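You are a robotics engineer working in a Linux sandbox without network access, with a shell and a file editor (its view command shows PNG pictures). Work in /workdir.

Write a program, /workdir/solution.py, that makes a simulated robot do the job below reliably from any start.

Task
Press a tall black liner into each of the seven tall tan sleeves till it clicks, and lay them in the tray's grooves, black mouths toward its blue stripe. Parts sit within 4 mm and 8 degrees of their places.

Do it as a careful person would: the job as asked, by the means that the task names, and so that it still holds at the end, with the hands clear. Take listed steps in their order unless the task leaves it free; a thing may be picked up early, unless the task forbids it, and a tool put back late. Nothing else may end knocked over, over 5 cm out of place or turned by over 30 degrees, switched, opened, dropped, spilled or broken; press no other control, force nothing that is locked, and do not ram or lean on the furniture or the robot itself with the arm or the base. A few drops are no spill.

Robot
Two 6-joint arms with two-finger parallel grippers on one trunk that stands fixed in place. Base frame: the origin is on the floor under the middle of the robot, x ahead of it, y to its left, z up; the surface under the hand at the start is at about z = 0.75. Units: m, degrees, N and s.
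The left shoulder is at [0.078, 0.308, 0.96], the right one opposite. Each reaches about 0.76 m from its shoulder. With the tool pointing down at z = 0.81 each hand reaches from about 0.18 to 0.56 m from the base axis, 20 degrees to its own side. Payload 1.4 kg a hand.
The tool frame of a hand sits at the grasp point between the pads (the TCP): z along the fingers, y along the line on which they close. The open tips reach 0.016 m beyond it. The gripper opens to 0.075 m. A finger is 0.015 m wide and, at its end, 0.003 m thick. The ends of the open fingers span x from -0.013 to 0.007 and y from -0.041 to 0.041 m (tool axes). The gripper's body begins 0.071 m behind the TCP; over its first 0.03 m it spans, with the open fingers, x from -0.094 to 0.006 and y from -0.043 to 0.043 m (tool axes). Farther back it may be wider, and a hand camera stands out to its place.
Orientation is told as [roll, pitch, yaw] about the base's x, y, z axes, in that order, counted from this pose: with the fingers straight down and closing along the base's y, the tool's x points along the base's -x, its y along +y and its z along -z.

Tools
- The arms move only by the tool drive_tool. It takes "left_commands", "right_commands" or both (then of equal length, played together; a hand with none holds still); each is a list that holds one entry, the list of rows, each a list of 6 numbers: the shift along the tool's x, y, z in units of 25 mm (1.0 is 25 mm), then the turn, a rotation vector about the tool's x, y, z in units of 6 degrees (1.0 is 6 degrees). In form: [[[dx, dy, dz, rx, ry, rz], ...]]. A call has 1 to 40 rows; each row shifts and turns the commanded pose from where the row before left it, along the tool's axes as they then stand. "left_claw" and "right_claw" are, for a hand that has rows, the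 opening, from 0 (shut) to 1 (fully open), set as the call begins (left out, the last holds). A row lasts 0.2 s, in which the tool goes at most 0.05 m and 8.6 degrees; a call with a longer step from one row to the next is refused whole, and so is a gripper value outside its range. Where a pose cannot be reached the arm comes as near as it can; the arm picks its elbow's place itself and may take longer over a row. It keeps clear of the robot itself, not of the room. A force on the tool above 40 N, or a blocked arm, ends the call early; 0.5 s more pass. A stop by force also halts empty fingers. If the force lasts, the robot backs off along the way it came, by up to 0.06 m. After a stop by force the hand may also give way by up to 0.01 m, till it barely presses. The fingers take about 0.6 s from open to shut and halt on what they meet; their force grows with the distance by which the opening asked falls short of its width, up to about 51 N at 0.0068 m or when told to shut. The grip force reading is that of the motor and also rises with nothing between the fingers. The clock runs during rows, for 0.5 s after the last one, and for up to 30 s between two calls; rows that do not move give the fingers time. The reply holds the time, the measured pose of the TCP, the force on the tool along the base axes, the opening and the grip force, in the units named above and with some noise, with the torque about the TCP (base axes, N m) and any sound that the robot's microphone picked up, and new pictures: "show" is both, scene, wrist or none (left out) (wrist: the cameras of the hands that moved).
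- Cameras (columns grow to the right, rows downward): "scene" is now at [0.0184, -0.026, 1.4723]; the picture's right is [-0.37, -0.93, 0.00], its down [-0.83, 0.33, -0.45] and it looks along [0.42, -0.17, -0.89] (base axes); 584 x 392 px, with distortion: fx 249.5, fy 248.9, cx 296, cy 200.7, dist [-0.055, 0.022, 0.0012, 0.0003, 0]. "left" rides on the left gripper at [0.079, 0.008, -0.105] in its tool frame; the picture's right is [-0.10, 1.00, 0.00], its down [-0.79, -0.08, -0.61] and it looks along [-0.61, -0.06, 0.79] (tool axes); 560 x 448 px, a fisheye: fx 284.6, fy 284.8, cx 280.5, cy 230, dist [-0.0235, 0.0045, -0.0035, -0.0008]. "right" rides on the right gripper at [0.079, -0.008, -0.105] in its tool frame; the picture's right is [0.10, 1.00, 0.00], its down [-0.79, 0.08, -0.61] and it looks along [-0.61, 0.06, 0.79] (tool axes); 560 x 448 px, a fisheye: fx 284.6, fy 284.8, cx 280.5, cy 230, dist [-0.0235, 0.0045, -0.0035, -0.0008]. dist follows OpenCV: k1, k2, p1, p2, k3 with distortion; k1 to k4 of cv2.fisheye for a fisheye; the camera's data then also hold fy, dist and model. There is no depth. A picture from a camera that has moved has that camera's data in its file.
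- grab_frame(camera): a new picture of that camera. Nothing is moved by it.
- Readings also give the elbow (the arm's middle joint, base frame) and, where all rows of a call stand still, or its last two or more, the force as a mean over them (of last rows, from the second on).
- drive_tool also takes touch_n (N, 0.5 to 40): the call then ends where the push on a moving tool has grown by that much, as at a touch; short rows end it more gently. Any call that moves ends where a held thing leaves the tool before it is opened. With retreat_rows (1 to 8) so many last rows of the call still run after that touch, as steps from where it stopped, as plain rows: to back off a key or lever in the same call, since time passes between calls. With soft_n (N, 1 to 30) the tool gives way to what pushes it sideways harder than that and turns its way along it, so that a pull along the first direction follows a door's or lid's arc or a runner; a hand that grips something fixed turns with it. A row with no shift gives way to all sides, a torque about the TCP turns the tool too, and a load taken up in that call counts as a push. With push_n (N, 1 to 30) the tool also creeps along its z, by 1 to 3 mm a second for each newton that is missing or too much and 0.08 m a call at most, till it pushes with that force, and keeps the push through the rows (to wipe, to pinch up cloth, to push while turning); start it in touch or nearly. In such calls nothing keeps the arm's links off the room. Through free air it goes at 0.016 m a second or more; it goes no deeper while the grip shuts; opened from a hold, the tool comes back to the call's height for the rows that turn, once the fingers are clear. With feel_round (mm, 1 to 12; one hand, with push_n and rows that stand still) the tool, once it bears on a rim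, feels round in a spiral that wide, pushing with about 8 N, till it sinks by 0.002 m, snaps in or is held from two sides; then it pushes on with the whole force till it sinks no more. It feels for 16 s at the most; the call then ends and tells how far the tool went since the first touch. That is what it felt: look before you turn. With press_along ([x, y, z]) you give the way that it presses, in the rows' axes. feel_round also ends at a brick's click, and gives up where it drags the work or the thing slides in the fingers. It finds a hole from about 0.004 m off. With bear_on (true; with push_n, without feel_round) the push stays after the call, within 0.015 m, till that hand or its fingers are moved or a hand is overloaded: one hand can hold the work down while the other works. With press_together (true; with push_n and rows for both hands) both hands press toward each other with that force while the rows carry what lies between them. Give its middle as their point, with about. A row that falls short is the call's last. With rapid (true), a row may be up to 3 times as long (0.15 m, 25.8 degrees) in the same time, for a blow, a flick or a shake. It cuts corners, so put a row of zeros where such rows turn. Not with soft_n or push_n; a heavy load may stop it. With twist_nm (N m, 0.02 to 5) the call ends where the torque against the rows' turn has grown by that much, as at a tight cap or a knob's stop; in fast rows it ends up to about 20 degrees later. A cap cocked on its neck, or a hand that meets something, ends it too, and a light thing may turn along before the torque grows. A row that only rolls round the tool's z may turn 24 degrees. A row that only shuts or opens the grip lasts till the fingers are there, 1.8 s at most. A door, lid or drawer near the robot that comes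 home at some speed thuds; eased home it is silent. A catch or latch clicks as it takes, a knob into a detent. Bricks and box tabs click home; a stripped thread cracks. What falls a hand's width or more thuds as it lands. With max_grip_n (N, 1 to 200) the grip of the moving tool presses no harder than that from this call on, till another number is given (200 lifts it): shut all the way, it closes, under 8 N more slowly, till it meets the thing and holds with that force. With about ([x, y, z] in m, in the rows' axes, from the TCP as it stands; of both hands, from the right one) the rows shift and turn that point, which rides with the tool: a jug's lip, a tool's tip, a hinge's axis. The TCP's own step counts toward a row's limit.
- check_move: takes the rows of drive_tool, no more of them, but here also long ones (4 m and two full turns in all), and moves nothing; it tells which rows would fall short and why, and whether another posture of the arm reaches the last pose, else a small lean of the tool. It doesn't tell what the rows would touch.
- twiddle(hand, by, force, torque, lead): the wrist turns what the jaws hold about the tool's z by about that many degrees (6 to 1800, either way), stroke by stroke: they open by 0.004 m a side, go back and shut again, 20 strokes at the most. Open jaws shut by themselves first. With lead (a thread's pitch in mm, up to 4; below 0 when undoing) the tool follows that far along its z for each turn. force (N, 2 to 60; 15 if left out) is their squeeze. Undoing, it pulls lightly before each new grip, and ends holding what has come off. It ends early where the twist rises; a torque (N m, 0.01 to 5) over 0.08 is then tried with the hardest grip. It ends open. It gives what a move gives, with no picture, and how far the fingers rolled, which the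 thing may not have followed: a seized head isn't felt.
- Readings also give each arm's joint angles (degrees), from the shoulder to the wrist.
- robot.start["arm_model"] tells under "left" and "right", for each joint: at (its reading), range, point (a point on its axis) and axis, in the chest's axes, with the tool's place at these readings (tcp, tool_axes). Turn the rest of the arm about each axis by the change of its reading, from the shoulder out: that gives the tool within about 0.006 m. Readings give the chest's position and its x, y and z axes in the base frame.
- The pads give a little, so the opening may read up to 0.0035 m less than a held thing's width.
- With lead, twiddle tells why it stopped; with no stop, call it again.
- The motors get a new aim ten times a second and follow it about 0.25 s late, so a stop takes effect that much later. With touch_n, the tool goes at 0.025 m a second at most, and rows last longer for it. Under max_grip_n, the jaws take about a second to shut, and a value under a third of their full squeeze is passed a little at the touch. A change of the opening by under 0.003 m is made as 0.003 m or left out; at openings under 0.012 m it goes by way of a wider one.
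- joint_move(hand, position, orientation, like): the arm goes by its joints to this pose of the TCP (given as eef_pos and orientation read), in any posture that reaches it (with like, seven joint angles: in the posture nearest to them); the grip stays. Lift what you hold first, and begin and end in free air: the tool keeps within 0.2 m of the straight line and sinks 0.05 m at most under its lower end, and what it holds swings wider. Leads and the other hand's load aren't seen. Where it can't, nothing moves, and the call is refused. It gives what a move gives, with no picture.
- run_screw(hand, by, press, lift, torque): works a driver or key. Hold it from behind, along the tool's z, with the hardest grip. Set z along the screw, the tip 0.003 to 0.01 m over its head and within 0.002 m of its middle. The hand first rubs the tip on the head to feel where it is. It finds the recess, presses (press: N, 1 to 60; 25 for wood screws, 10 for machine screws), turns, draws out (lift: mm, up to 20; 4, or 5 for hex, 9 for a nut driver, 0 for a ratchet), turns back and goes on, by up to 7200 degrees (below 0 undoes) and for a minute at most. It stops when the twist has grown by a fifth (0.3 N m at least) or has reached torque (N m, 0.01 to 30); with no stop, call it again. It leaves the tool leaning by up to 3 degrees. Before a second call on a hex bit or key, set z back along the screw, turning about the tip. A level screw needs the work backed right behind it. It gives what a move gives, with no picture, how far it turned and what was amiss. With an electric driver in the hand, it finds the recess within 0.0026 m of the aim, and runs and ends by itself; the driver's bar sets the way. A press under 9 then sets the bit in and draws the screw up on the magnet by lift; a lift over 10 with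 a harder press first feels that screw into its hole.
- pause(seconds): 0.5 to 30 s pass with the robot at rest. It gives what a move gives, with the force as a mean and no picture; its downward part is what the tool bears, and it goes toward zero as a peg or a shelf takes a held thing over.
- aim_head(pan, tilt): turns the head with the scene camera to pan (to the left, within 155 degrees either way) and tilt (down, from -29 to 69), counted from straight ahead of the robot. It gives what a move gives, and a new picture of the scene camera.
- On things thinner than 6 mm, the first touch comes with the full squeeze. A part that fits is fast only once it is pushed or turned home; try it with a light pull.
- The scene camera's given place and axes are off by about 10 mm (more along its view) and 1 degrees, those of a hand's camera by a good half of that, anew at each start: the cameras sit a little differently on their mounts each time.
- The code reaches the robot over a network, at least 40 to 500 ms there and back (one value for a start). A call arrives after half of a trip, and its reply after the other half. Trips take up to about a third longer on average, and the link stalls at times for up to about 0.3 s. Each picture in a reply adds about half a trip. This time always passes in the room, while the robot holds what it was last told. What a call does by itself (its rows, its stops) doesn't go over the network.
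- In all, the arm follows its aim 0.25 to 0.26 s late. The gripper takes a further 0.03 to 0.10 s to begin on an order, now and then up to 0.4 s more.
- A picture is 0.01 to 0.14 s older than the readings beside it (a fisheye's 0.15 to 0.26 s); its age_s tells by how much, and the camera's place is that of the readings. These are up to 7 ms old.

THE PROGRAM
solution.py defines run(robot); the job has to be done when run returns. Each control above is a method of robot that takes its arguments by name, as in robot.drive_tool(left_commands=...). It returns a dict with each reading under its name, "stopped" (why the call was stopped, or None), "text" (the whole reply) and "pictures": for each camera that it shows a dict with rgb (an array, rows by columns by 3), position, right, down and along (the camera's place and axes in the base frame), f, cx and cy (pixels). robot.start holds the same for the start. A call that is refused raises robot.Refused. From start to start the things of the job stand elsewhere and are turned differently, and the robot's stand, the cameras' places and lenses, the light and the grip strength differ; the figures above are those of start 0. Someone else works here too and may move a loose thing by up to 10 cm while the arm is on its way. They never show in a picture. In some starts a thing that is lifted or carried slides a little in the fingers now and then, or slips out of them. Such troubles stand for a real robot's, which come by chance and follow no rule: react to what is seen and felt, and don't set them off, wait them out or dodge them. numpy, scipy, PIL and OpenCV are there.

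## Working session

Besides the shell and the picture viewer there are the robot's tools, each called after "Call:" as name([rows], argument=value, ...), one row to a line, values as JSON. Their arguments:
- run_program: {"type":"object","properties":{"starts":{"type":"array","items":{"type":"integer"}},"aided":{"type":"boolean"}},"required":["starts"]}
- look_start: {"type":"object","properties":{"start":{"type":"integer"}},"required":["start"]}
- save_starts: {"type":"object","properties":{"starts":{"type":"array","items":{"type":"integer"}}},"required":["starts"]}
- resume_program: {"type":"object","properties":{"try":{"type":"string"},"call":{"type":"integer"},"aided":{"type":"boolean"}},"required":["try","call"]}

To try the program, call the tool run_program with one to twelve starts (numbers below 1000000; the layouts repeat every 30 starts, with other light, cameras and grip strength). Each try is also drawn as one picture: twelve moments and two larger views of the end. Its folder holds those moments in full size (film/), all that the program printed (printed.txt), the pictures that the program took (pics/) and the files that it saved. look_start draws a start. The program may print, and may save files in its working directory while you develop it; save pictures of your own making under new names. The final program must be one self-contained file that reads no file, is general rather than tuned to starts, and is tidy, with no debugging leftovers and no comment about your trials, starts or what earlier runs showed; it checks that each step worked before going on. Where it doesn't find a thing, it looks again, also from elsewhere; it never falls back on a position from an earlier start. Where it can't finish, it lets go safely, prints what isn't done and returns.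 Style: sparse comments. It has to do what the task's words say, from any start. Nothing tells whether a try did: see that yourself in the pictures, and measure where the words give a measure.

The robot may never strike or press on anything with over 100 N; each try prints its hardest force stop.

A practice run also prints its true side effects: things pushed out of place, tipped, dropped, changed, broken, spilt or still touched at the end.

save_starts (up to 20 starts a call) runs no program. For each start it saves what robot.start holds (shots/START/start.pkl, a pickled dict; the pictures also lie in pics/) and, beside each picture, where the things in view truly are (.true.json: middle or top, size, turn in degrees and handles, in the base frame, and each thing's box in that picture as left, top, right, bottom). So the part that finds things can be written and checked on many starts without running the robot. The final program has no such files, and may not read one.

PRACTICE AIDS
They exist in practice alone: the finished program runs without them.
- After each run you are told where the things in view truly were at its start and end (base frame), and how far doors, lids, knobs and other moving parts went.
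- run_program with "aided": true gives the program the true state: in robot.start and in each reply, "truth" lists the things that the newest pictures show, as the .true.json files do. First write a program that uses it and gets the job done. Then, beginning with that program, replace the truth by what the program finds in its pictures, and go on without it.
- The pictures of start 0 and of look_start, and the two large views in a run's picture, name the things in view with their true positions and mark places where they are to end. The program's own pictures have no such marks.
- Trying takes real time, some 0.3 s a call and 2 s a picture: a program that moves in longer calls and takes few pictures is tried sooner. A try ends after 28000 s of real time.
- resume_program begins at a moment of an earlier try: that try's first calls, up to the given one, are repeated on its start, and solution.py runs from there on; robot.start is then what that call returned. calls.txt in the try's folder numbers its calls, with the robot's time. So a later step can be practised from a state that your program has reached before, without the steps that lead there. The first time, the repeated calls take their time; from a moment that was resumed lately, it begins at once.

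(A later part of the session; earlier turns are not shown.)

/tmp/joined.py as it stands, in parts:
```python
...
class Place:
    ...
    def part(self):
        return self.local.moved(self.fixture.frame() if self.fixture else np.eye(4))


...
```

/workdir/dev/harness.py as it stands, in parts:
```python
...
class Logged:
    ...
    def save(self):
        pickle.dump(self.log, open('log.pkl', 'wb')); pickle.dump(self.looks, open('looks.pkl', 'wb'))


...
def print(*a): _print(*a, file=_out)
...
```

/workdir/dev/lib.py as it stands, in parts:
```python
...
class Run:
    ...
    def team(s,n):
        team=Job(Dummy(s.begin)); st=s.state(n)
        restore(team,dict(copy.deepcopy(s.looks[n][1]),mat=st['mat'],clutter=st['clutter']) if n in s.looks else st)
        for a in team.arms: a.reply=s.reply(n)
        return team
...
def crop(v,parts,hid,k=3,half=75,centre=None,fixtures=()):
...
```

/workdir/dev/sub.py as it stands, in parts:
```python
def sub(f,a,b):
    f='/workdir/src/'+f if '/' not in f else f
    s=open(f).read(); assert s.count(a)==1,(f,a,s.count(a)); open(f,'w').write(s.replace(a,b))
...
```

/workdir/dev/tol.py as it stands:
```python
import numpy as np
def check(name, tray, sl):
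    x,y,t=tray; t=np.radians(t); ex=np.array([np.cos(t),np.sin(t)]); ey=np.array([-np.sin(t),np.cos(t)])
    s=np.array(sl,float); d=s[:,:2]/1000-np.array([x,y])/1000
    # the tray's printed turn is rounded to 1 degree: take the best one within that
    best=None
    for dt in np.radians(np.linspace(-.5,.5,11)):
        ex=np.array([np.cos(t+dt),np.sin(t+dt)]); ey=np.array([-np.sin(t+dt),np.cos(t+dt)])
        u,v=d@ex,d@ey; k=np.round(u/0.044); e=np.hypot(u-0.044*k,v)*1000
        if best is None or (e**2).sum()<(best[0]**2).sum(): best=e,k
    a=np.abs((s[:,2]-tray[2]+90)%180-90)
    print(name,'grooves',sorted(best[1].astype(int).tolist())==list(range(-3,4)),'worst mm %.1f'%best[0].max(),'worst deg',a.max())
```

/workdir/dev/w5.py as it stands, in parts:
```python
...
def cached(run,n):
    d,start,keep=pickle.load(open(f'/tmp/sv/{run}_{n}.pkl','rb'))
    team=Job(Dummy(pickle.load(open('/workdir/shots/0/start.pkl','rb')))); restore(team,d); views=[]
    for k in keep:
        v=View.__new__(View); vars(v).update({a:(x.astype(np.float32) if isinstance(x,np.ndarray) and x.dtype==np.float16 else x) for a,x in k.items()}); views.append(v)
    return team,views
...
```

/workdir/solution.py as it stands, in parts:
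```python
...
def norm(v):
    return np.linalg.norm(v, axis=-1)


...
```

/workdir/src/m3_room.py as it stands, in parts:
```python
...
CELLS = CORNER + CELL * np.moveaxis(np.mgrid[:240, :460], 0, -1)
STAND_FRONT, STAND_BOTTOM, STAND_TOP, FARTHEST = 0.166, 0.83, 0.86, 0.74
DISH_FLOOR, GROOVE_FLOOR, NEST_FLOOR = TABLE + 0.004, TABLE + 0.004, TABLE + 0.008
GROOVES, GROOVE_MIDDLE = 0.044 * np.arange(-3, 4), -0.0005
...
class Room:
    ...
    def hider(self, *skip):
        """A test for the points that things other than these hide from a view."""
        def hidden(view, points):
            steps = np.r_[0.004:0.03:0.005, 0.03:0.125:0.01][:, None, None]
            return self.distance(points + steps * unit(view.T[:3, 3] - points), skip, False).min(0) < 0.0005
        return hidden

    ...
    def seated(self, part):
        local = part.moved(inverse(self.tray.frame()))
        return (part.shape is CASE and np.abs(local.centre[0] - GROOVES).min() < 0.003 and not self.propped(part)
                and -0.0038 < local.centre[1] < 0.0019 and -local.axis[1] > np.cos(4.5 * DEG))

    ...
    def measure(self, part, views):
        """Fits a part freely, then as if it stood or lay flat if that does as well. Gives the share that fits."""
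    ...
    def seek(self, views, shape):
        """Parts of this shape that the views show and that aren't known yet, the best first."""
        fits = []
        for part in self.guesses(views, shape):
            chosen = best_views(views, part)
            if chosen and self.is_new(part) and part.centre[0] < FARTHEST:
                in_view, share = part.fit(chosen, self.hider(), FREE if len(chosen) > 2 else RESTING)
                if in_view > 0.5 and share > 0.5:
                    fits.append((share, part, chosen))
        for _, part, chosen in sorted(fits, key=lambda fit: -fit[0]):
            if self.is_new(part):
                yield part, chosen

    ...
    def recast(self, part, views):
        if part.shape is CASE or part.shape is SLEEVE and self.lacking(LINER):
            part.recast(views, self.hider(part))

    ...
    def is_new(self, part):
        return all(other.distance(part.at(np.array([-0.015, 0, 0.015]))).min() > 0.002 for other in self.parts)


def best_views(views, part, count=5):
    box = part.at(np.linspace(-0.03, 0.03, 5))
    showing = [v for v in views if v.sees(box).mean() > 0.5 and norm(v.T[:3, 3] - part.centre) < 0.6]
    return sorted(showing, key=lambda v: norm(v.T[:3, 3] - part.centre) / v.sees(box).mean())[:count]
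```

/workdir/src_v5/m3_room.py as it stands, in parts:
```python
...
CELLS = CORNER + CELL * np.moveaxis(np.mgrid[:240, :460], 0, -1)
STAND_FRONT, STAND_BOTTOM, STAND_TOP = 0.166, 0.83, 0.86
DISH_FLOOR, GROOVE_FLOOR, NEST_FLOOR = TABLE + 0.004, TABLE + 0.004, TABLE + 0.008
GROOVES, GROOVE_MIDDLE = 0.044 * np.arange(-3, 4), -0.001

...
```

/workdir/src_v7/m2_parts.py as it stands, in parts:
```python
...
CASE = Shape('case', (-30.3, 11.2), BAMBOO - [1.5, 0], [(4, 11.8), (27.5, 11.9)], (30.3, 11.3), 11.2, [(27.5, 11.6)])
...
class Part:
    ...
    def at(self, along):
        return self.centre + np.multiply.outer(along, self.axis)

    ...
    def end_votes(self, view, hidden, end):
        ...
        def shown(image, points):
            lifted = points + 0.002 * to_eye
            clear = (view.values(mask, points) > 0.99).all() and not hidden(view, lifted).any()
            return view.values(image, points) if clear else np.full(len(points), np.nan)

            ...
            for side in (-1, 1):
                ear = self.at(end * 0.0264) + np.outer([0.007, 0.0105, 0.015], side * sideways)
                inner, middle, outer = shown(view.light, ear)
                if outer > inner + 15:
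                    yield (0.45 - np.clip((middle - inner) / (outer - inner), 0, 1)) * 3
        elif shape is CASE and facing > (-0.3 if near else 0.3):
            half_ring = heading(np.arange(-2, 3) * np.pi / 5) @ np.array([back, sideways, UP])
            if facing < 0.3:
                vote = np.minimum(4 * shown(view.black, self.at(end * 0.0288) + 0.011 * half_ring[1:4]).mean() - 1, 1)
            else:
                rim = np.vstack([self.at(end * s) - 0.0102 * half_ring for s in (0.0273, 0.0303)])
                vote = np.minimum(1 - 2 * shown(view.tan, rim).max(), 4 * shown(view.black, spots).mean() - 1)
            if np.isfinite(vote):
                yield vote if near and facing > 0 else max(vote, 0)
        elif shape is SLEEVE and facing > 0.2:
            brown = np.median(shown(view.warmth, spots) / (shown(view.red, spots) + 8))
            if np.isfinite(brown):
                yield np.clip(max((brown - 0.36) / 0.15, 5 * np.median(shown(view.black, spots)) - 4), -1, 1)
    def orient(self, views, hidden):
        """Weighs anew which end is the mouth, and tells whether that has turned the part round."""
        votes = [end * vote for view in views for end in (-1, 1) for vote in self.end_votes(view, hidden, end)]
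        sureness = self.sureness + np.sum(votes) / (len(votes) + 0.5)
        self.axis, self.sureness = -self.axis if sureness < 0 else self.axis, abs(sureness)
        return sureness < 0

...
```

```bash
cd /workdir/dev && cat > _e.py <<'E'
from sub import *
sub('m2_parts.py','''                vote = np.minimum(4 * shown(view.black, self.at(end * 0.0288) + 0.011 * half_ring[1:4]).mean() - 1, 1)
''','''                collar = [shown(view.black, self.at(end * s) + 0.011 * half_ring[1:4]) for s in (0.0288, 0.0298)]
                vote = np.minimum(4 * np.mean(collar, 1).max() - 1, 1)
''')
sub('m3_room.py','''STAND_FRONT, STAND_BOTTOM, STAND_TOP, FARTHEST = 0.166, 0.83, 0.86, 0.74
''','''STAND_FRONT, STAND_BOTTOM, STAND_TOP = 0.166, 0.83, 0.86
NEAREST, FARTHEST, RIGHTMOST = 0.148, 0.74, -0.66
''')
sub('m3_room.py','if chosen and self.is_new(part) and part.centre[0] < FARTHEST:','if chosen and self.is_new(part) and NEAREST < part.centre[0] < FARTHEST and part.centre[1] > RIGHTMOST:')
E
python _e.py; export OMP_NUM_THREADS=1; (python w10.py a ../runs/039_* ../runs/043_* & sleep 2; python w10.py b ../runs/051_* ../runs/042_* ../runs/054_*; wait); python - <<'E'
import pickle,numpy as np
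o=sum((pickle.load(open(f'/tmp/sv/close{k}.idx','rb')) for k in 'ab'),[])
for kind in('case','sleeve'):
    r=[x for x in o if x[2]==kind]; m=np.array([x[4][0][1] for x in r]); c=np.array([x[4][1][1] for x in r])
    print(kind,len(r),'mouth vote>0.3',(m>0.3).sum(),'other end>0.3',(c>0.3).sum(),'other end wins',((c>=m)&(c>0.3)).sum(),'no vote',sum(x[4][0][2]==0 for x in r))
    print([(x[0],x[1],round(x[4][0][1],2),round(x[4][1][1],2)) for x in r if x[4][1][1]>0.3])
E
cat > w12.py <<'E'
# does a survey ever turn a rightly laid case round, or make it a sleeve?
from w5 import *
idx=pickle.load(open(f'/tmp/sv/index{sys.argv[1]}.idx','rb')); last=None; bad=0; low=[]
for run,g,i,tilt in idx:
    if last!=(run,g[0]): team,views=cached(run,g[0]); last=run,g[0]
    room=team.room; p=room.parts[i]; ch=best_views(views,p); s=room.measure(p,ch); before=p.sureness
    flip=p.orient(ch,room.hider(p)); room.recast(p,ch); low.append(p.sureness-before)
    if flip or p.shape is not CASE or (not room.seated(p))!=(tilt<87): bad+=1; print(run,g[0],i,flip,p.shape.name,before,p.sureness)
print(len(idx),'bad',bad,'change of sureness',np.percentile(low,[0,1,10,50,90]))
E
(python w12.py a & sleep 2; python w12.py b; wait)
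```

```text
case 145 mouth vote>0.3 133 other end>0.3 9 other end wins 5 no vote 12
[('/039_start4027', 181, np.float64(1.0), np.float64(0.43)), ('/043_start6013', 184, np.float64(1.0), np.float64(1.0)), ('/043_start6013', 322, np.float64(1.0), np.float64(0.65)), ('/043_start7033', 342, np.float64(1.0), np.float64(1.0)), ('/051_start9028', 189, np.float64(1.0), np.float64(0.9)), ('/051_start9034', 383, np.float64(1.0), np.float64(1.0)), ('/042_start3013', 249, np.float64(0.0), np.float64(1.0)), ('/042_start6013', 245, np.float64(1.0), np.float64(0.81)), ('/042_start6013', 327, np.float64(1.0), np.float64(1.0))]
sleeve 61 mouth vote>0.3 0 other end>0.3 0 other end wins 0 no vote 1
[]
220 bad 0 change of sureness [0. 0. 0. 0. 0.]
343 bad 0 change of sureness [0. 0. 0. 0. 0.]
```

```bash
cd /workdir && cat src/m*.py > solution.py && python -m py_compile solution.py && cp solution.py /tmp/solution_final.py && awk 'length>120' solution.py | wc -l; grep -n -E "pickle|open\(|/workdir|truth" solution.py
```

```text
0
```

Call:
run_program(starts=[12061,12067,12073,12076,12078,12080,12081,12083,12084,12086,12088,12089], aided=false)

```text
start 12061: the program ran to its end; ended at 1650 s after 660 calls; force stops 0; side effects: none; picture: runs/059_start12061/film.png
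truly, at the start (base frame, m): striped grooved tray middle [0.284, -0.041, 0.756], turned -87.0 degrees; tall tan sleeve middle [0.496, 0.133, 0.783], turned -87.0 degrees; tall tan sleeve middle [0.502, 0.079, 0.783], turned -87.0 degrees; tall tan sleeve middle [0.5, 0.025, 0.783], turned -87.0 degrees; tall tan sleeve middle [0.506, -0.029, 0.783], turned -87.0 degrees; tall tan sleeve middle [0.428, -0.032, 0.783], turned -87.0 degrees; tall tan sleeve middle [0.425, 0.112, 0.766], turned -78.0 degrees; tall tan sleeve middle [0.428, 0.047, 0.766], turned -93.0 degrees; tall black liner middle [0.493, -0.476, 0.761], turned -33.0 degrees; tall black liner middle [0.523, -0.178, 0.761], turned 51.0 degrees; tall black liner middle [0.31, -0.458, 0.761], turned -110.0 degrees; tall black liner middle [0.54, -0.383, 0.761], turned 94.0 degrees; tall black liner middle [0.241, -0.256, 0.761], turned -6.0 degrees; tall black liner middle [0.381, -0.494, 0.761], turned 70.0 degrees; tall black liner middle [0.319, -0.322, 0.761], turned -105.0 degrees; silver punch plate middle [0.42, 0.572, 0.772], turned -90.0 degrees
truly, at the end (base frame, m): striped grooved tray middle [0.283, -0.045, 0.756], turned -87.0 degrees; tall tan sleeve middle [0.289, -0.133, 0.766], turned 93.0 degrees; tall tan sleeve middle [0.281, -0.001, 0.766], turned -87.0 degrees; tall tan sleeve middle [0.279, 0.043, 0.766], turned 93.0 degrees; tall tan sleeve middle [0.278, 0.087, 0.766], turned 93.0 degrees; tall tan sleeve middle [0.292, -0.176, 0.766], turned 93.0 degrees; tall tan sleeve middle [0.285, -0.089, 0.766], turned 93.0 degrees; tall tan sleeve middle [0.285, -0.045, 0.766], turned -87.0 degrees; tall black liner middle [0.287, -0.177, 0.766], turned -87.0 degrees; tall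 black liner middle [0.274, 0.043, 0.766], turned 93.0 degrees; tall black liner middle [0.273, 0.087, 0.766], turned 93.0 degrees; tall black liner middle [0.285, -0.133, 0.766], turned -87.0 degrees; tall black liner middle [0.28, -0.045, 0.766], turned 93.0 degrees; tall black liner middle [0.276, -0.002, 0.766], turned 93.0 degrees; tall black liner middle [0.281, -0.089, 0.766], turned -87.0 degrees; green hose plug middle [0.235, -0.574, 0.756], turned -178.0 degrees
the sleeve slid in the fingers
the sleeve slid in the fingers
All 7 cases lie in their grooves.

start 12067: the program ran to its end; ended at 2113 s after 840 calls; force stops 0; side effects: none; picture: runs/059_start12067/film.png
truly, at the start (base frame, m): striped grooved tray middle [0.203, -0.029, 0.756], turned -83.0 degrees; tall tan sleeve middle [0.435, 0.263, 0.783], turned -88.0 degrees; tall tan sleeve middle [0.44, 0.21, 0.783], turned -88.0 degrees; tall tan sleeve middle [0.437, 0.155, 0.783], turned -88.0 degrees; tall tan sleeve middle [0.441, 0.102, 0.783], turned -88.0 degrees; tall tan sleeve middle [0.363, 0.1, 0.783], turned -88.0 degrees; tall tan sleeve middle [0.364, 0.244, 0.766], turned -79.0 degrees; tall tan sleeve middle [0.365, 0.18, 0.766], turned -94.0 degrees; tall black liner middle [0.297, -0.256, 0.761], turned -92.0 degrees; tall black liner middle [0.421, -0.019, 0.761], turned -100.0 degrees; tall black liner middle [0.312, -0.013, 0.761], turned -167.0 degrees; tall black liner middle [0.457, -0.099, 0.761], turned 96.0 degrees; tall black liner middle [0.488, -0.041, 0.761], turned -38.0 degrees; tall black liner middle [0.518, -0.124, 0.761], turned -156.0 degrees; tall black liner middle [0.434, -0.363, 0.761], turned -25.0 degrees; grey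 sleeve tray middle [0.391, 0.181, 0.758], turned -88.0 degrees
truly, at the end (base frame, m): striped grooved tray middle [0.206, -0.031, 0.756], turned -84.0 degrees; tall tan sleeve middle [0.207, -0.031, 0.766], turned -84.0 degrees; tall tan sleeve middle [0.215, -0.118, 0.766], turned 96.0 degrees; tall tan sleeve middle [0.212, -0.074, 0.766], turned -84.0 degrees; tall tan sleeve middle [0.201, 0.057, 0.766], turned 96.0 degrees; tall tan sleeve middle [0.221, -0.162, 0.766], turned 96.0 degrees; tall tan sleeve middle [0.195, 0.1, 0.766], turned -84.0 degrees; tall tan sleeve middle [0.202, 0.013, 0.766], turned -84.0 degrees; tall black liner middle [0.21, -0.119, 0.766], turned -84.0 degrees; tall black liner middle [0.216, -0.162, 0.766], turned 96.0 degrees; black hose plug middle [0.288, -0.424, 0.756], turned -178.0 degrees; green hose plug middle [0.185, -0.424, 0.756], turned -178.0 degrees; yellow hose plug middle [0.378, -0.459, 0.756], turned -178.0 degrees; blue hose plug middle [0.332, -0.579, 0.756], turned -178.0 degrees; grey sleeve tray middle [0.391, 0.181, 0.758], turned -88.0 degrees; liner rack middle [0.39, -0.175, 0.758], turned -90.0 degrees
the liner slid in the fingers
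the right hand did not get where it was sent; looking again
the tray is not where it was; looking again
the case slid in the fingers
the tray is not where it was; looking again
the case slid in the fingers
the right hand did not get where it was sent; looking again
the case slid in the fingers
All 7 cases lie in their grooves.

start 12073: the program ran to its end; ended at 1490 s after 651 calls; force stops 0; side effects: none; picture: runs/059_start12073/film.png
truly, at the start (base frame, m): striped grooved tray middle [0.362, -0.037, 0.756], turned 92.0 degrees; tall tan sleeve middle [0.582, 0.18, 0.783], turned -93.0 degrees; tall tan sleeve middle [0.582, 0.126, 0.783], turned -93.0 degrees; tall tan sleeve middle [0.575, 0.073, 0.783], turned -93.0 degrees; tall tan sleeve middle [0.575, 0.019, 0.783], turned -93.0 degrees; tall tan sleeve middle [0.498, 0.024, 0.783], turned -93.0 degrees; tall tan sleeve middle [0.51, 0.167, 0.766], turned -84.0 degrees; tall tan sleeve middle [0.506, 0.103, 0.766], turned -99.0 degrees; tall black liner middle [0.639, -0.378, 0.761], turned 174.0 degrees; tall black liner middle [0.431, -0.39, 0.761], turned 0.0 degrees; tall black liner middle [0.461, -0.467, 0.761], turned -162.0 degrees; tall black liner middle [0.661, -0.086, 0.761], turned -20.0 degrees; tall black liner middle [0.478, -0.195, 0.76], turned -13.0 degrees; tall black liner middle [0.667, -0.242, 0.761], turned -80.0 degrees; tall black liner middle [0.391, -0.292, 0.761], turned 14.0 degrees; liner rack middle [0.54, -0.275, 0.758], turned -90.0 degrees
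truly, at the end (base frame, m): striped grooved tray middle [0.36, -0.038, 0.756], turned 92.0 degrees; tall tan sleeve middle [0.361, -0.037, 0.766], turned -88.0 degrees; tall tan sleeve middle [0.357, 0.006, 0.766], turned -88.0 degrees; tall tan sleeve middle [0.361, -0.082, 0.766], turned -88.0 degrees; tall tan sleeve middle [0.364, -0.126, 0.766], turned 92.0 degrees; tall tan sleeve middle [0.356, 0.094, 0.766], turned -88.0 degrees; tall tan sleeve middle [0.364, -0.17, 0.766], turned 90.0 degrees; tall tan sleeve middle [0.358, 0.05, 0.766], turned 92.0 degrees; tall black liner middle [0.369, -0.126, 0.766], turned 92.0 degrees; tall black liner middle [0.36, 0.094, 0.766], turned -88.0 degrees; tall black liner middle [0.366, -0.081, 0.766], turned 92.0 degrees; tall black liner middle [0.362, 0.006, 0.766], turned -88.0 degrees; tall black liner middle [0.365, -0.037, 0.766], turned 92.0 degrees; tall black liner middle [0.362, 0.05, 0.766], turned -88.0 degrees; green hose plug middle [0.335, -0.524, 0.756], turned -178.0 degrees; black hose plug middle [0.438, -0.524, 0.756], turned -178.0 degrees
the liner slid in the fingers
the liner slid in the fingers
All 7 cases lie in their grooves.

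start 12076: the program ran to its end; ended at 1699 s after 700 calls; force stops 0; side effects: none; picture: runs/059_start12076/film.png
truly, at the start (base frame, m): striped grooved tray middle [0.335, -0.14, 0.756], turned -90.0 degrees; tall tan sleeve middle [0.535, 0.13, 0.783], turned -85.0 degrees; tall tan sleeve middle [0.542, 0.076, 0.783], turned -85.0 degrees; tall tan sleeve middle [0.543, 0.022, 0.783], turned -85.0 degrees; tall tan sleeve middle [0.55, -0.031, 0.783], turned -85.0 degrees; tall tan sleeve middle [0.472, -0.037, 0.783], turned -85.0 degrees; tall tan sleeve middle [0.465, 0.107, 0.766], turned -76.0 degrees; tall tan sleeve middle [0.47, 0.042, 0.766], turned -91.0 degrees; tall black liner middle [0.524, -0.5, 0.761], turned 3.0 degrees; tall black liner middle [0.243, -0.192, 0.761], turned 151.0 degrees; tall black liner middle [0.469, -0.199, 0.761], turned -2.0 degrees; tall black liner middle [0.614, -0.258, 0.761], turned 123.0 degrees; tall black liner middle [0.397, -0.386, 0.761], turned 21.0 degrees; tall black liner middle [0.423, -0.244, 0.761], turned -86.0 degrees; tall black liner middle [0.561, -0.287, 0.761], turned 90.0 degrees; silver punch plate middle [0.47, 0.572, 0.772], turned -90.0 degrees
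truly, at the end (base frame, m): striped grooved tray middle [0.335, -0.143, 0.756], turned -90.0 degrees; tall tan sleeve middle [0.336, -0.055, 0.766], turned 90.0 degrees; tall tan sleeve middle [0.336, -0.231, 0.766], turned -90.0 degrees; tall tan sleeve middle [0.335, -0.142, 0.766], turned 90.0 degrees; tall tan sleeve middle [0.337, -0.187, 0.766], turned 90.0 degrees; tall tan sleeve middle [0.335, -0.011, 0.766], turned 90.0 degrees; tall tan sleeve middle [0.334, -0.099, 0.766], turned -90.0 degrees; tall tan sleeve middle [0.337, -0.274, 0.766], turned -90.0 degrees; tall black liner middle [0.33, -0.011, 0.766], turned 90.0 degrees; tall black liner middle [0.331, -0.055, 0.766], turned 90.0 degrees; tall black liner middle [0.331, -0.142, 0.766], turned -90.0 degrees; tall black liner middle [0.332, -0.231, 0.766], turned -90.0 degrees; tall black liner middle [0.332, -0.187, 0.766], turned 90.0 degrees; tall black liner middle [0.33, -0.099, 0.766], turned 90.0 degrees; tall black liner middle [0.332, -0.274, 0.766], turned 90.0 degrees; green hose plug middle [0.285, -0.574, 0.756], turned -178.0 degrees
All 7 cases lie in their grooves.

start 12078: the program ran to its end; ended at 1605 s after 697 calls; force stops 0; side effects: none; picture: runs/059_start12078/film.png
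truly, at the start (base frame, m): striped grooved tray middle [0.261, 0.013, 0.756], turned -92.0 degrees; tall tan sleeve middle [0.529, 0.255, 0.783], turned -92.0 degrees; tall tan sleeve middle [0.53, 0.201, 0.783], turned -92.0 degrees; tall tan sleeve middle [0.524, 0.147, 0.783], turned -92.0 degrees; tall tan sleeve middle [0.526, 0.093, 0.783], turned -92.0 degrees; tall tan sleeve middle [0.448, 0.096, 0.783], turned -92.0 degrees; tall tan sleeve middle [0.457, 0.24, 0.766], turned -83.0 degrees; tall tan sleeve middle [0.454, 0.175, 0.766], turned -98.0 degrees; tall black liner middle [0.358, 0.006, 0.761], turned -89.0 degrees; tall black liner middle [0.543, -0.065, 0.761], turned -155.0 degrees; tall black liner middle [0.261, -0.25, 0.761], turned -6.0 degrees; tall black liner middle [0.614, -0.253, 0.761], turned 21.0 degrees; tall black liner middle [0.575, -0.009, 0.761], turned -13.0 degrees; tall black liner middle [0.578, -0.188, 0.761], turned 148.0 degrees; tall black liner middle [0.491, 0.006, 0.761], turned 95.0 degrees; liner rack middle [0.44, -0.175, 0.758], turned -90.0 degrees
truly, at the end (base frame, m): striped grooved tray middle [0.26, 0.014, 0.756], turned -92.0 degrees; tall tan sleeve middle [0.267, 0.146, 0.766], turned 88.0 degrees; tall tan sleeve middle [0.259, -0.03, 0.766], turned -92.0 degrees; tall tan sleeve middle [0.262, 0.014, 0.766], turned -92.0 degrees; tall tan sleeve middle [0.258, -0.074, 0.766], turned 86.0 degrees; tall tan sleeve middle [0.256, -0.118, 0.766], turned 88.0 degrees; tall tan sleeve middle [0.265, 0.101, 0.766], turned -92.0 degrees; tall tan sleeve middle [0.263, 0.057, 0.766], turned -92.0 degrees; tall black liner middle [0.257, 0.014, 0.766], turned -92.0 degrees; tall black liner middle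 [0.251, -0.118, 0.766], turned 88.0 degrees; tall black liner middle [0.254, -0.074, 0.766], turned -92.0 degrees; tall black liner middle [0.254, -0.03, 0.766], turned 88.0 degrees; green hose plug middle [0.235, -0.424, 0.756], turned -178.0 degrees; black hose plug middle [0.338, -0.424, 0.756], turned -178.0 degrees; yellow hose plug middle [0.428, -0.459, 0.756], turned -178.0 degrees; blue hose plug middle [0.382, -0.579, 0.756], turned -178.0 degrees
All 7 cases lie in their grooves.

start 12080: the program ran to its end; ended at 1565 s after 650 calls; force stops 0; side effects: none; picture: runs/059_start12080/film.png
truly, at the start (base frame, m): striped grooved tray middle [0.323, -0.007, 0.756], turned -85.0 degrees; tall tan sleeve middle [0.568, 0.238, 0.783], turned -93.0 degrees; tall tan sleeve middle [0.568, 0.183, 0.783], turned -93.0 degrees; tall tan sleeve middle [0.561, 0.13, 0.783], turned -93.0 degrees; tall tan sleeve middle [0.561, 0.076, 0.783], turned -93.0 degrees; tall tan sleeve middle [0.483, 0.081, 0.783], turned -93.0 degrees; tall tan sleeve middle [0.495, 0.224, 0.766], turned -84.0 degrees; tall tan sleeve middle [0.491, 0.16, 0.766], turned -99.0 degrees; tall black liner middle [0.53, -0.078, 0.761], turned 22.0 degrees; tall black liner middle [0.357, -0.203, 0.76], turned -6.0 degrees; tall black liner middle [0.596, -0.271, 0.761], turned 30.0 degrees; tall black liner middle [0.446, -0.397, 0.761], turned -95.0 degrees; tall black liner middle [0.605, -0.196, 0.761], turned 43.0 degrees; tall black liner middle [0.507, -0.436, 0.761], turned -73.0 degrees; tall black liner middle [0.43, -0.056, 0.761], turned 65.0 degrees; liner rack middle [0.49, -0.225, 0.758], turned -90.0 degrees
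truly, at the end (base frame, m): striped grooved tray middle [0.322, -0.003, 0.756], turned -85.0 degrees; tall tan sleeve middle [0.331, -0.091, 0.766], turned -85.0 degrees; tall tan sleeve middle [0.327, -0.048, 0.766], turned 95.0 degrees; tall tan sleeve middle [0.313, 0.128, 0.766], turned 95.0 degrees; tall tan sleeve middle [0.323, -0.004, 0.766], turned 95.0 degrees; tall tan sleeve middle [0.334, -0.135, 0.766], turned 95.0 degrees; tall tan sleeve middle [0.318, 0.041, 0.766], turned -85.0 degrees; tall tan sleeve middle [0.316, 0.084, 0.766], turned -85.0 degrees; tall black liner middle [0.314, 0.041, 0.766], turned 95.0 degrees; tall black liner middle [0.308, 0.127, 0.766], turned 95.0 degrees; tall black liner middle [0.33, -0.136, 0.766], turned 95.0 degrees; tall black liner middle [0.327, -0.091, 0.766], turned 95.0 degrees; tall black liner middle [0.323, -0.048, 0.766], turned 95.0 degrees; tall black liner middle [0.319, -0.004, 0.766], turned -78.0 degrees; tall black liner middle [0.311, 0.083, 0.766], turned -85.0 degrees; green hose plug middle [0.285, -0.474, 0.756], turned -178.0 degrees
the liner slid in the fingers
the liner is not where it was; looking again
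the liner is not where it was; looking again
All 7 cases lie in their grooves.

start 12081: the program ran to its end; ended at 1747 s after 697 calls; force stops 0; side effects: none; picture: runs/059_start12081/film.png
truly, at the start (base frame, m): striped grooved tray middle [0.326, 0.103, 0.756], turned -87.0 degrees; tall tan sleeve middle [0.557, 0.271, 0.783], turned -95.0 degrees; tall tan sleeve middle [0.555, 0.217, 0.783], turned -95.0 degrees; tall tan sleeve middle [0.546, 0.163, 0.783], turned -95.0 degrees; tall tan sleeve middle [0.544, 0.109, 0.783], turned -95.0 degrees; tall tan sleeve middle [0.466, 0.118, 0.783], turned -95.0 degrees; tall tan sleeve middle [0.484, 0.26, 0.766], turned -86.0 degrees; tall tan sleeve middle [0.478, 0.196, 0.766], turned -101.0 degrees; tall black liner middle [0.615, -0.232, 0.761], turned -127.0 degrees; tall black liner middle [0.335, -0.353, 0.761], turned 71.0 degrees; tall black liner middle [0.387, -0.132, 0.761], turned -170.0 degrees; tall black liner middle [0.598, -0.156, 0.761], turned -131.0 degrees; tall black liner middle [0.267, -0.217, 0.761], turned -149.0 degrees; tall black liner middle [0.57, -0.014, 0.761], turned 122.0 degrees; tall black liner middle [0.562, -0.251, 0.761], turned -99.0 degrees; grey sleeve tray middle [0.504, 0.194, 0.758], turned -95.0 degrees
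truly, at the end (base frame, m): striped grooved tray middle [0.326, 0.102, 0.756], turned -87.0 degrees; tall tan sleeve middle [0.331, 0.015, 0.766], turned -87.0 degrees; tall tan sleeve middle [0.324, 0.146, 0.766], turned 93.0 degrees; tall tan sleeve middle [0.334, -0.029, 0.766], turned 93.0 degrees; tall tan sleeve middle [0.327, 0.103, 0.766], turned 93.0 degrees; tall tan sleeve middle [0.33, 0.059, 0.766], turned -87.0 degrees; tall black liner middle [0.329, -0.03, 0.766], turned -87.0 degrees; tall black liner middle [0.327, 0.015, 0.766], turned -87.0 degrees; tall black liner middle [0.323, 0.102, 0.766], turned 93.0 degrees; tall black liner middle [0.325, 0.059, 0.766], turned -87.0 degrees; green hose plug middle [0.285, -0.424, 0.756], turned -178.0 degrees; black hose plug middle [0.388, -0.424, 0.756], turned -178.0 degrees; yellow hose plug middle [0.478, -0.459, 0.756], turned -178.0 degrees; blue hose plug middle [0.432, -0.579, 0.756], turned -178.0 degrees; liner rack middle [0.49, -0.175, 0.758], turned -90.0 degrees; grey sleeve tray middle [0.504, 0.194, 0.758], turned -95.0 degrees
the liner slid in the fingers
All 7 cases lie in their grooves.

start 12083: the program ran to its end; ended at 1700 s after 733 calls; force stops 0; side effects: none; picture: runs/059_start12083/film.png
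truly, at the start (base frame, m): striped grooved tray middle [0.287, -0.013, 0.756], turned -90.0 degrees; tall tan sleeve middle [0.501, 0.236, 0.783], turned -90.0 degrees; tall tan sleeve middle [0.504, 0.182, 0.783], turned -90.0 degrees; tall tan sleeve middle [0.5, 0.128, 0.783], turned -90.0 degrees; tall tan sleeve middle [0.503, 0.074, 0.783], turned -90.0 degrees; tall tan sleeve middle [0.425, 0.075, 0.783], turned -90.0 degrees; tall tan sleeve middle [0.429, 0.218, 0.766], turned -81.0 degrees; tall tan sleeve middle [0.429, 0.154, 0.766], turned -96.0 degrees; tall black liner middle [0.345, -0.392, 0.761], turned 179.0 degrees; tall black liner middle [0.198, -0.031, 0.761], turned -66.0 degrees; tall black liner middle [0.515, -0.054, 0.761], turned -70.0 degrees; tall black liner middle [0.554, -0.148, 0.761], turned -132.0 degrees; tall black liner middle [0.543, -0.259, 0.761], turned -123.0 degrees; tall black liner middle [0.579, -0.37, 0.761], turned -17.0 degrees; tall black liner middle [0.419, 0.007, 0.761], turned 12.0 degrees; green hose plug middle [0.235, -0.474, 0.756], turned -178.0 degrees
truly, at the end (base frame, m): striped grooved tray middle [0.285, -0.015, 0.756], turned -90.0 degrees; tall tan sleeve middle [0.287, -0.058, 0.766], turned 90.0 degrees; tall tan sleeve middle [0.286, 0.118, 0.766], turned -90.0 degrees; tall tan sleeve middle [0.287, -0.015, 0.766], turned -91.0 degrees; tall tan sleeve middle [0.286, -0.102, 0.766], turned -90.0 degrees; tall tan sleeve middle [0.285, -0.147, 0.766], turned 90.0 degrees; tall tan sleeve middle [0.286, 0.03, 0.766], turned 90.0 degrees; tall tan sleeve middle [0.285, 0.074, 0.766], turned -90.0 degrees; tall black liner middle [0.281, 0.03, 0.766], turned -90.0 degrees; tall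 black liner middle [0.283, -0.058, 0.766], turned -90.0 degrees; tall black liner middle [0.281, -0.102, 0.766], turned 90.0 degrees; tall black liner middle [0.282, -0.015, 0.766], turned -90.0 degrees; tall black liner middle [0.281, -0.147, 0.766], turned -90.0 degrees; green hose plug middle [0.235, -0.474, 0.756], turned -178.0 degrees; black hose plug middle [0.338, -0.474, 0.756], turned -178.0 degrees; yellow hose plug middle [0.428, -0.509, 0.756], turned -178.0 degrees
the sleeve slid in the fingers
All 7 cases lie in their grooves.

start 12084: the program ran to its end; ended at 1831 s after 723 calls; force stops 0; side effects: none; picture: runs/059_start12084/film.png
truly, at the start (base frame, m): striped grooved tray middle [0.313, -0.056, 0.756], turned -87.0 degrees; tall tan sleeve middle [0.546, 0.239, 0.783], turned -87.0 degrees; tall tan sleeve middle [0.552, 0.185, 0.783], turned -87.0 degrees; tall tan sleeve middle [0.551, 0.131, 0.783], turned -87.0 degrees; tall tan sleeve middle [0.557, 0.077, 0.783], turned -87.0 degrees; tall tan sleeve middle [0.479, 0.074, 0.783], turned -87.0 degrees; tall tan sleeve middle [0.475, 0.217, 0.766], turned -78.0 degrees; tall tan sleeve middle [0.479, 0.153, 0.766], turned -93.0 degrees; tall black liner middle [0.417, -0.195, 0.761], turned 90.0 degrees; tall black liner middle [0.552, -0.045, 0.761], turned 128.0 degrees; tall black liner middle [0.392, -0.383, 0.761], turned -21.0 degrees; tall black liner middle [0.616, -0.117, 0.761], turned -7.0 degrees; tall black liner middle [0.656, -0.28, 0.761], turned -124.0 degrees; tall black liner middle [0.594, -0.183, 0.761], turned -147.0 degrees; tall black liner middle [0.348, -0.26, 0.761], turned -169.0 degrees; liner rack middle [0.49, -0.225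, 0.758], turned -90.0 degrees
truly, at the end (base frame, m): striped grooved tray middle [0.312, -0.053, 0.756], turned -87.0 degrees; tall tan sleeve middle [0.307, 0.078, 0.766], turned 93.0 degrees; tall tan sleeve middle [0.307, 0.035, 0.766], turned -87.0 degrees; tall tan sleeve middle [0.31, -0.01, 0.766], turned -87.0 degrees; tall tan sleeve middle [0.315, -0.097, 0.766], turned 93.0 degrees; tall tan sleeve middle [0.32, -0.186, 0.766], turned -87.0 degrees; tall tan sleeve middle [0.316, -0.142, 0.766], turned -87.0 degrees; tall tan sleeve middle [0.313, -0.054, 0.766], turned -87.0 degrees; tall black liner middle [0.302, 0.035, 0.766], turned -87.0 degrees; tall black liner middle [0.311, -0.142, 0.766], turned 93.0 degrees; tall black liner middle [0.315, -0.186, 0.766], turned 93.0 degrees; tall black liner middle [0.303, 0.078, 0.766], turned 93.0 degrees; tall black liner middle [0.308, -0.054, 0.766], turned 93.0 degrees; tall black liner middle [0.31, -0.097, 0.766], turned -87.0 degrees; tall black liner middle [0.306, -0.01, 0.766], turned 93.0 degrees; green hose plug middle [0.285, -0.474, 0.756], turned -178.0 degrees
All 7 cases lie in their grooves.

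start 12086: the program ran to its end; ended at 1579 s after 724 calls; force stops 0; side effects: none; picture: runs/059_start12086/film.png
truly, at the start (base frame, m): striped grooved tray middle [0.314, -0.138, 0.756], turned -90.0 degrees; tall tan sleeve middle [0.536, 0.141, 0.783], turned -91.0 degrees; tall tan sleeve middle [0.538, 0.087, 0.783], turned -91.0 degrees; tall tan sleeve middle [0.533, 0.033, 0.783], turned -91.0 degrees; tall tan sleeve middle [0.535, -0.021, 0.783], turned -91.0 degrees; tall tan sleeve middle [0.457, -0.018, 0.783], turned -91.0 degrees; tall tan sleeve middle [0.464, 0.125, 0.766], turned -82.0 degrees; tall tan sleeve middle [0.463, 0.061, 0.766], turned -97.0 degrees; tall black liner middle [0.326, -0.386, 0.761], turned -170.0 degrees; tall black liner middle [0.6, -0.142, 0.761], turned -153.0 degrees; tall black liner middle [0.388, -0.378, 0.761], turned 65.0 degrees; tall black liner middle [0.605, -0.279, 0.761], turned 43.0 degrees; tall black liner middle [0.413, -0.299, 0.76], turned 162.0 degrees; tall black liner middle [0.512, -0.453, 0.76], turned -84.0 degrees; tall black liner middle [0.631, -0.381, 0.761], turned 71.0 degrees; silver punch plate middle [0.47, 0.572, 0.772], turned -90.0 degrees
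truly, at the end (base frame, m): striped grooved tray middle [0.313, -0.141, 0.756], turned -90.0 degrees; tall tan sleeve middle [0.315, -0.053, 0.766], turned 90.0 degrees; tall tan sleeve middle [0.314, -0.141, 0.766], turned 90.0 degrees; tall tan sleeve middle [0.315, -0.185, 0.766], turned -90.0 degrees; tall tan sleeve middle [0.315, -0.009, 0.766], turned -90.0 degrees; tall tan sleeve middle [0.314, -0.273, 0.766], turned 90.0 degrees; tall tan sleeve middle [0.314, -0.229, 0.766], turned 90.0 degrees; tall tan sleeve middle [0.315, -0.097, 0.766], turned 90.0 degrees; tall black liner middle [0.31, -0.185, 0.766], turned 90.0 degrees; tall black liner middle [0.31, -0.229, 0.766], turned 90.0 degrees; tall black liner middle [0.31, -0.009, 0.766], turned -90.0 degrees; tall black liner middle [0.309, -0.273, 0.766], turned 90.0 degrees; tall black liner middle [0.311, -0.097, 0.766], turned 90.0 degrees; tall black liner middle [0.31, -0.141, 0.766], turned 90.0 degrees; tall black liner middle [0.31, -0.053, 0.766], turned -90.0 degrees; green hose plug middle [0.285, -0.574, 0.756], turned -178.0 degrees
All 7 cases lie in their grooves.

start 12088: the program ran to its end; ended at 1536 s after 651 calls; force stops 0; side effects: none; picture: runs/059_start12088/film.png
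truly, at the start (base frame, m): striped grooved tray middle [0.267, -0.06, 0.756], turned 89.0 degrees; tall tan sleeve middle [0.477, 0.194, 0.783], turned -86.0 degrees; tall tan sleeve middle [0.483, 0.141, 0.783], turned -86.0 degrees; tall tan sleeve middle [0.483, 0.087, 0.783], turned -86.0 degrees; tall tan sleeve middle [0.49, 0.033, 0.783], turned -86.0 degrees; tall tan sleeve middle [0.412, 0.029, 0.783], turned -86.0 degrees; tall tan sleeve middle [0.406, 0.172, 0.766], turned -77.0 degrees; tall tan sleeve middle [0.411, 0.108, 0.766], turned -92.0 degrees; tall black liner middle [0.555, -0.091, 0.761], turned 150.0 degrees; tall black liner middle [0.566, -0.024, 0.761], turned -112.0 degrees; tall black liner middle [0.55, -0.157, 0.761], turned 173.0 degrees; tall black liner middle [0.283, -0.383, 0.761], turned 1.0 degrees; tall black liner middle [0.274, -0.31, 0.761], turned 130.0 degrees; tall black liner middle [0.473, -0.069, 0.76], turned -6.0 degrees; tall black liner middle [0.408, -0.43, 0.761], turned -52.0 degrees; liner rack middle [0.44, -0.275, 0.758], turned -90.0 degrees
truly, at the end (base frame, m): striped grooved tray middle [0.265, -0.064, 0.756], turned 89.0 degrees; tall tan sleeve middle [0.262, -0.108, 0.766], turned -91.0 degrees; tall tan sleeve middle [0.264, -0.064, 0.766], turned -91.0 degrees; tall tan sleeve middle [0.268, 0.024, 0.766], turned -91.0 degrees; tall tan sleeve middle [0.261, -0.152, 0.766], turned -92.0 degrees; tall tan sleeve middle [0.26, -0.197, 0.766], turned -91.0 degrees; tall tan sleeve middle [0.265, -0.02, 0.766], turned -91.0 degrees; tall tan sleeve middle [0.267, 0.068, 0.766], turned 89.0 degrees; tall black liner middle [0.266, -0.108, 0.766], turned -91.0 degrees; tall black liner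 middle [0.27, -0.02, 0.766], turned -91.0 degrees; tall black liner middle [0.269, -0.064, 0.766], turned -91.0 degrees; tall black liner middle [0.266, -0.152, 0.766], turned -92.0 degrees; tall black liner middle [0.272, 0.024, 0.766], turned 89.0 degrees; tall black liner middle [0.272, 0.068, 0.766], turned -91.0 degrees; tall black liner middle [0.265, -0.197, 0.766], turned -91.0 degrees; green hose plug middle [0.235, -0.524, 0.756], turned -178.0 degrees
the liner slid in the fingers
the liner slid in the fingers
the liner did not stay where it was put; looking again
All 7 cases lie in their grooves.

start 12089: the program ran to its end; ended at 1692 s after 699 calls; force stops 0; side effects: none; picture: runs/059_start12089/film.png
truly, at the start (base frame, m): striped grooved tray middle [0.285, -0.04, 0.756], turned -90.0 degrees; tall tan sleeve middle [0.491, 0.24, 0.783], turned -89.0 degrees; tall tan sleeve middle [0.495, 0.186, 0.783], turned -89.0 degrees; tall tan sleeve middle [0.491, 0.132, 0.783], turned -89.0 degrees; tall tan sleeve middle [0.495, 0.078, 0.783], turned -89.0 degrees; tall tan sleeve middle [0.417, 0.078, 0.783], turned -89.0 degrees; tall tan sleeve middle [0.419, 0.221, 0.766], turned -80.0 degrees; tall tan sleeve middle [0.42, 0.157, 0.766], turned -95.0 degrees; tall black liner middle [0.301, -0.261, 0.761], turned 168.0 degrees; tall black liner middle [0.567, 0.094, 0.761], turned -104.0 degrees; tall black liner middle [0.522, -0.075, 0.761], turned 100.0 degrees; tall black liner middle [0.437, -0.407, 0.761], turned 100.0 degrees; tall black liner middle [0.191, -0.102, 0.761], turned 146.0 degrees; tall black liner middle [0.218, -0.275, 0.761], turned 18.0 degrees; tall black liner middle [0.559, -0.19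, 0.761], turned -92.0 degrees; grey sleeve tray middle [0.446, 0.158, 0.758], turned -89.0 degrees
truly, at the end (base frame, m): striped grooved tray middle [0.284, -0.039, 0.756], turned -90.0 degrees; tall tan sleeve middle [0.285, 0.093, 0.766], turned -91.0 degrees; tall tan sleeve middle [0.285, 0.049, 0.766], turned -90.0 degrees; tall tan sleeve middle [0.285, -0.083, 0.766], turned -90.0 degrees; tall tan sleeve middle [0.285, -0.039, 0.766], turned 90.0 degrees; tall tan sleeve middle [0.285, -0.171, 0.766], turned 90.0 degrees; tall tan sleeve middle [0.285, 0.005, 0.766], turned 90.0 degrees; tall tan sleeve middle [0.285, -0.127, 0.766], turned 90.0 degrees; tall black liner middle [0.28, -0.127, 0.766], turned 90.0 degrees; tall black liner middle [0.281, 0.049, 0.766], turned 90.0 degrees; tall black liner middle [0.281, -0.171, 0.766], turned 90.0 degrees; tall black liner middle [0.281, -0.039, 0.766], turned 90.0 degrees; tall black liner middle [0.28, 0.005, 0.766], turned 90.0 degrees; tall black liner middle [0.28, -0.083, 0.766], turned 90.0 degrees; tall black liner middle [0.28, 0.093, 0.766], turned 90.0 degrees; green hose plug middle [0.235, -0.474, 0.756], turned -178.0 degrees
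All 7 cases lie in their grooves.
```

```bash
cd /workdir && cmp solution.py /tmp/solution_final.py && cmp solution.py runs/059_start12061/solution.py && echo same; cd dev && python - <<'E'
from tol import check
check(12061,(283,-45,-87),[(289,-133,93),(281,-1,-87),(279,43,93),(278,87,93),(292,-176,93),(285,-89,93),(285,-45,-87)])
check(12067,(206,-31,-84),[(207,-31,-84),(215,-118,96),(212,-74,-84),(201,57,96),(221,-162,96),(195,100,-84),(202,13,-84)])
check(12073,(360,-38,92),[(361,-37,-88),(357,6,-88),(361,-82,-88),(364,-126,92),(356,94,-88),(364,-170,90),(358,50,92)])
check(12076,(335,-143,-90),[(336,-55,90),(336,-231,-90),(335,-142,90),(337,-187,90),(335,-11,90),(334,-99,-90),(337,-274,-90)])
check(12078,(260,14,-92),[(267,146,88),(259,-30,-92),(262,14,-92),(258,-74,86),(256,-118,88),(265,101,-92),(263,57,-92)])
check(12080,(322,-3,-85),[(331,-91,-85),(327,-48,95),(313,128,95),(323,-4,95),(334,-135,95),(318,41,-85),(316,84,-85)])
check(12081,(326,102,-87),[(331,15,-87),(324,146,93),(334,-29,93),(327,103,93),(330,59,-87)])
check(12083,(285,-15,-90),[(287,-58,90),(286,118,-90),(287,-15,-91),(286,-102,-90),(285,-147,90),(286,30,90),(285,74,-90)])
check(12084,(312,-53,-87),[(307,78,93),(307,35,-87),(310,-10,-87),(315,-97,93),(320,-186,-87),(316,-142,-87),(313,-54,-87)])
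check(12086,(313,-141,-90),[(315,-53,90),(314,-141,90),(315,-185,-90),(315,-9,-90),(314,-273,90),(314,-229,90),(315,-97,90)])
check(12088,(265,-64,89),[(262,-108,-91),(264,-64,-91),(268,24,-91),(261,-152,-92),(260,-197,-91),(265,-20,-91),(267,68,89)])
check(12089,(284,-39,-90),[(285,93,-91),(285,49,-90),(285,-83,-90),(285,-39,90),(285,-171,90),(285,5,90),(285,-127,90)])
E
cat > ends3.py <<'E'
import sys,glob,json,numpy as np
from PIL import Image, ImageDraw
trays={12061:(283,-45,-87),12067:(206,-31,-84),12073:(360,-38,92),12076:(335,-143,-90),12078:(260,14,-92),12080:(322,-3,-85),12081:(326,102,-87),12083:(285,-15,-90),12084:(312,-53,-87),12086:(313,-141,-90),12088:(265,-64,89),12089:(284,-39,-90)}
im=Image.new('RGB',(4*420,3*300))
for k,(s,(x,y,t)) in enumerate(trays.items()):
    t=np.radians(t); ex=np.array([np.cos(t),np.sin(t),0]); ey=np.array([-np.sin(t),np.cos(t),0]); c=np.array([x/1e3,y/1e3,0.77])
    P=np.array([c+a*ex+b*ey for a in (-0.15,0,0.15) for b in (-0.045,0.04)]); best=None
    for f in sorted(glob.glob(f'/workdir/runs/059_start{s}/pics/*.json'))[-7:]:
        j=json.load(open(f)); r=P-j['position']; q=np.stack([r@j['right'],r@j['down'],r@j['along']],1); h=np.hypot(q[:,0],q[:,1]); a=np.arctan2(h,q[:,2])
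        uv=np.array([j['cx'],j['cy']])+j['f']*(a/h)[:,None]*q[:,:2]
        inside=((uv[:,0]>5)&(uv[:,0]<555)&(uv[:,1]>5)&(uv[:,1]<260)&(a<1.05)).sum()
        d=np.array(j['position'])-c; score=inside+(-d@ey)/np.linalg.norm(d)-np.linalg.norm(d)
        if best is None or score>best[0]: best=score,f,uv
    _,f,uv=best; lo,hi=uv.min(0)-25,uv.max(0)+25; mid=(lo+hi)/2; w=max(hi[0]-lo[0],(hi[1]-lo[1])*1.4)
    p=Image.open(f[:-4]+'png').crop((int(mid[0]-w/2),int(mid[1]-w/2.8),int(mid[0]+w/2),int(mid[1]+w/2.8))).resize((420,300),Image.LANCZOS)
    ImageDraw.Draw(p).text((4,4),f'{s} {f[-14:]}',fill='red'); im.paste(p,(420*(k%4),300*(k//4)))
im.save('/workdir/view/a.png')
E
python ends3.py
```

```text
same
12061 grooves True worst mm 2.1 worst deg 0.0
12067 grooves True worst mm 3.5 worst deg 0.0
12073 grooves True worst mm 1.5 worst deg 2.0
12076 grooves True worst mm 1.7 worst deg 0.0
12078 grooves True worst mm 2.0 worst deg 2.0
12080 grooves True worst mm 1.9 worst deg 0.0
12081 grooves False worst mm 1.6 worst deg 0.0
12083 grooves True worst mm 2.2 worst deg 1.0
12084 grooves True worst mm 1.9 worst deg 0.0
12086 grooves True worst mm 2.2 worst deg 0.0
12088 grooves True worst mm 1.9 worst deg 1.0
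12089 grooves True worst mm 1.0 worst deg 1.0
```

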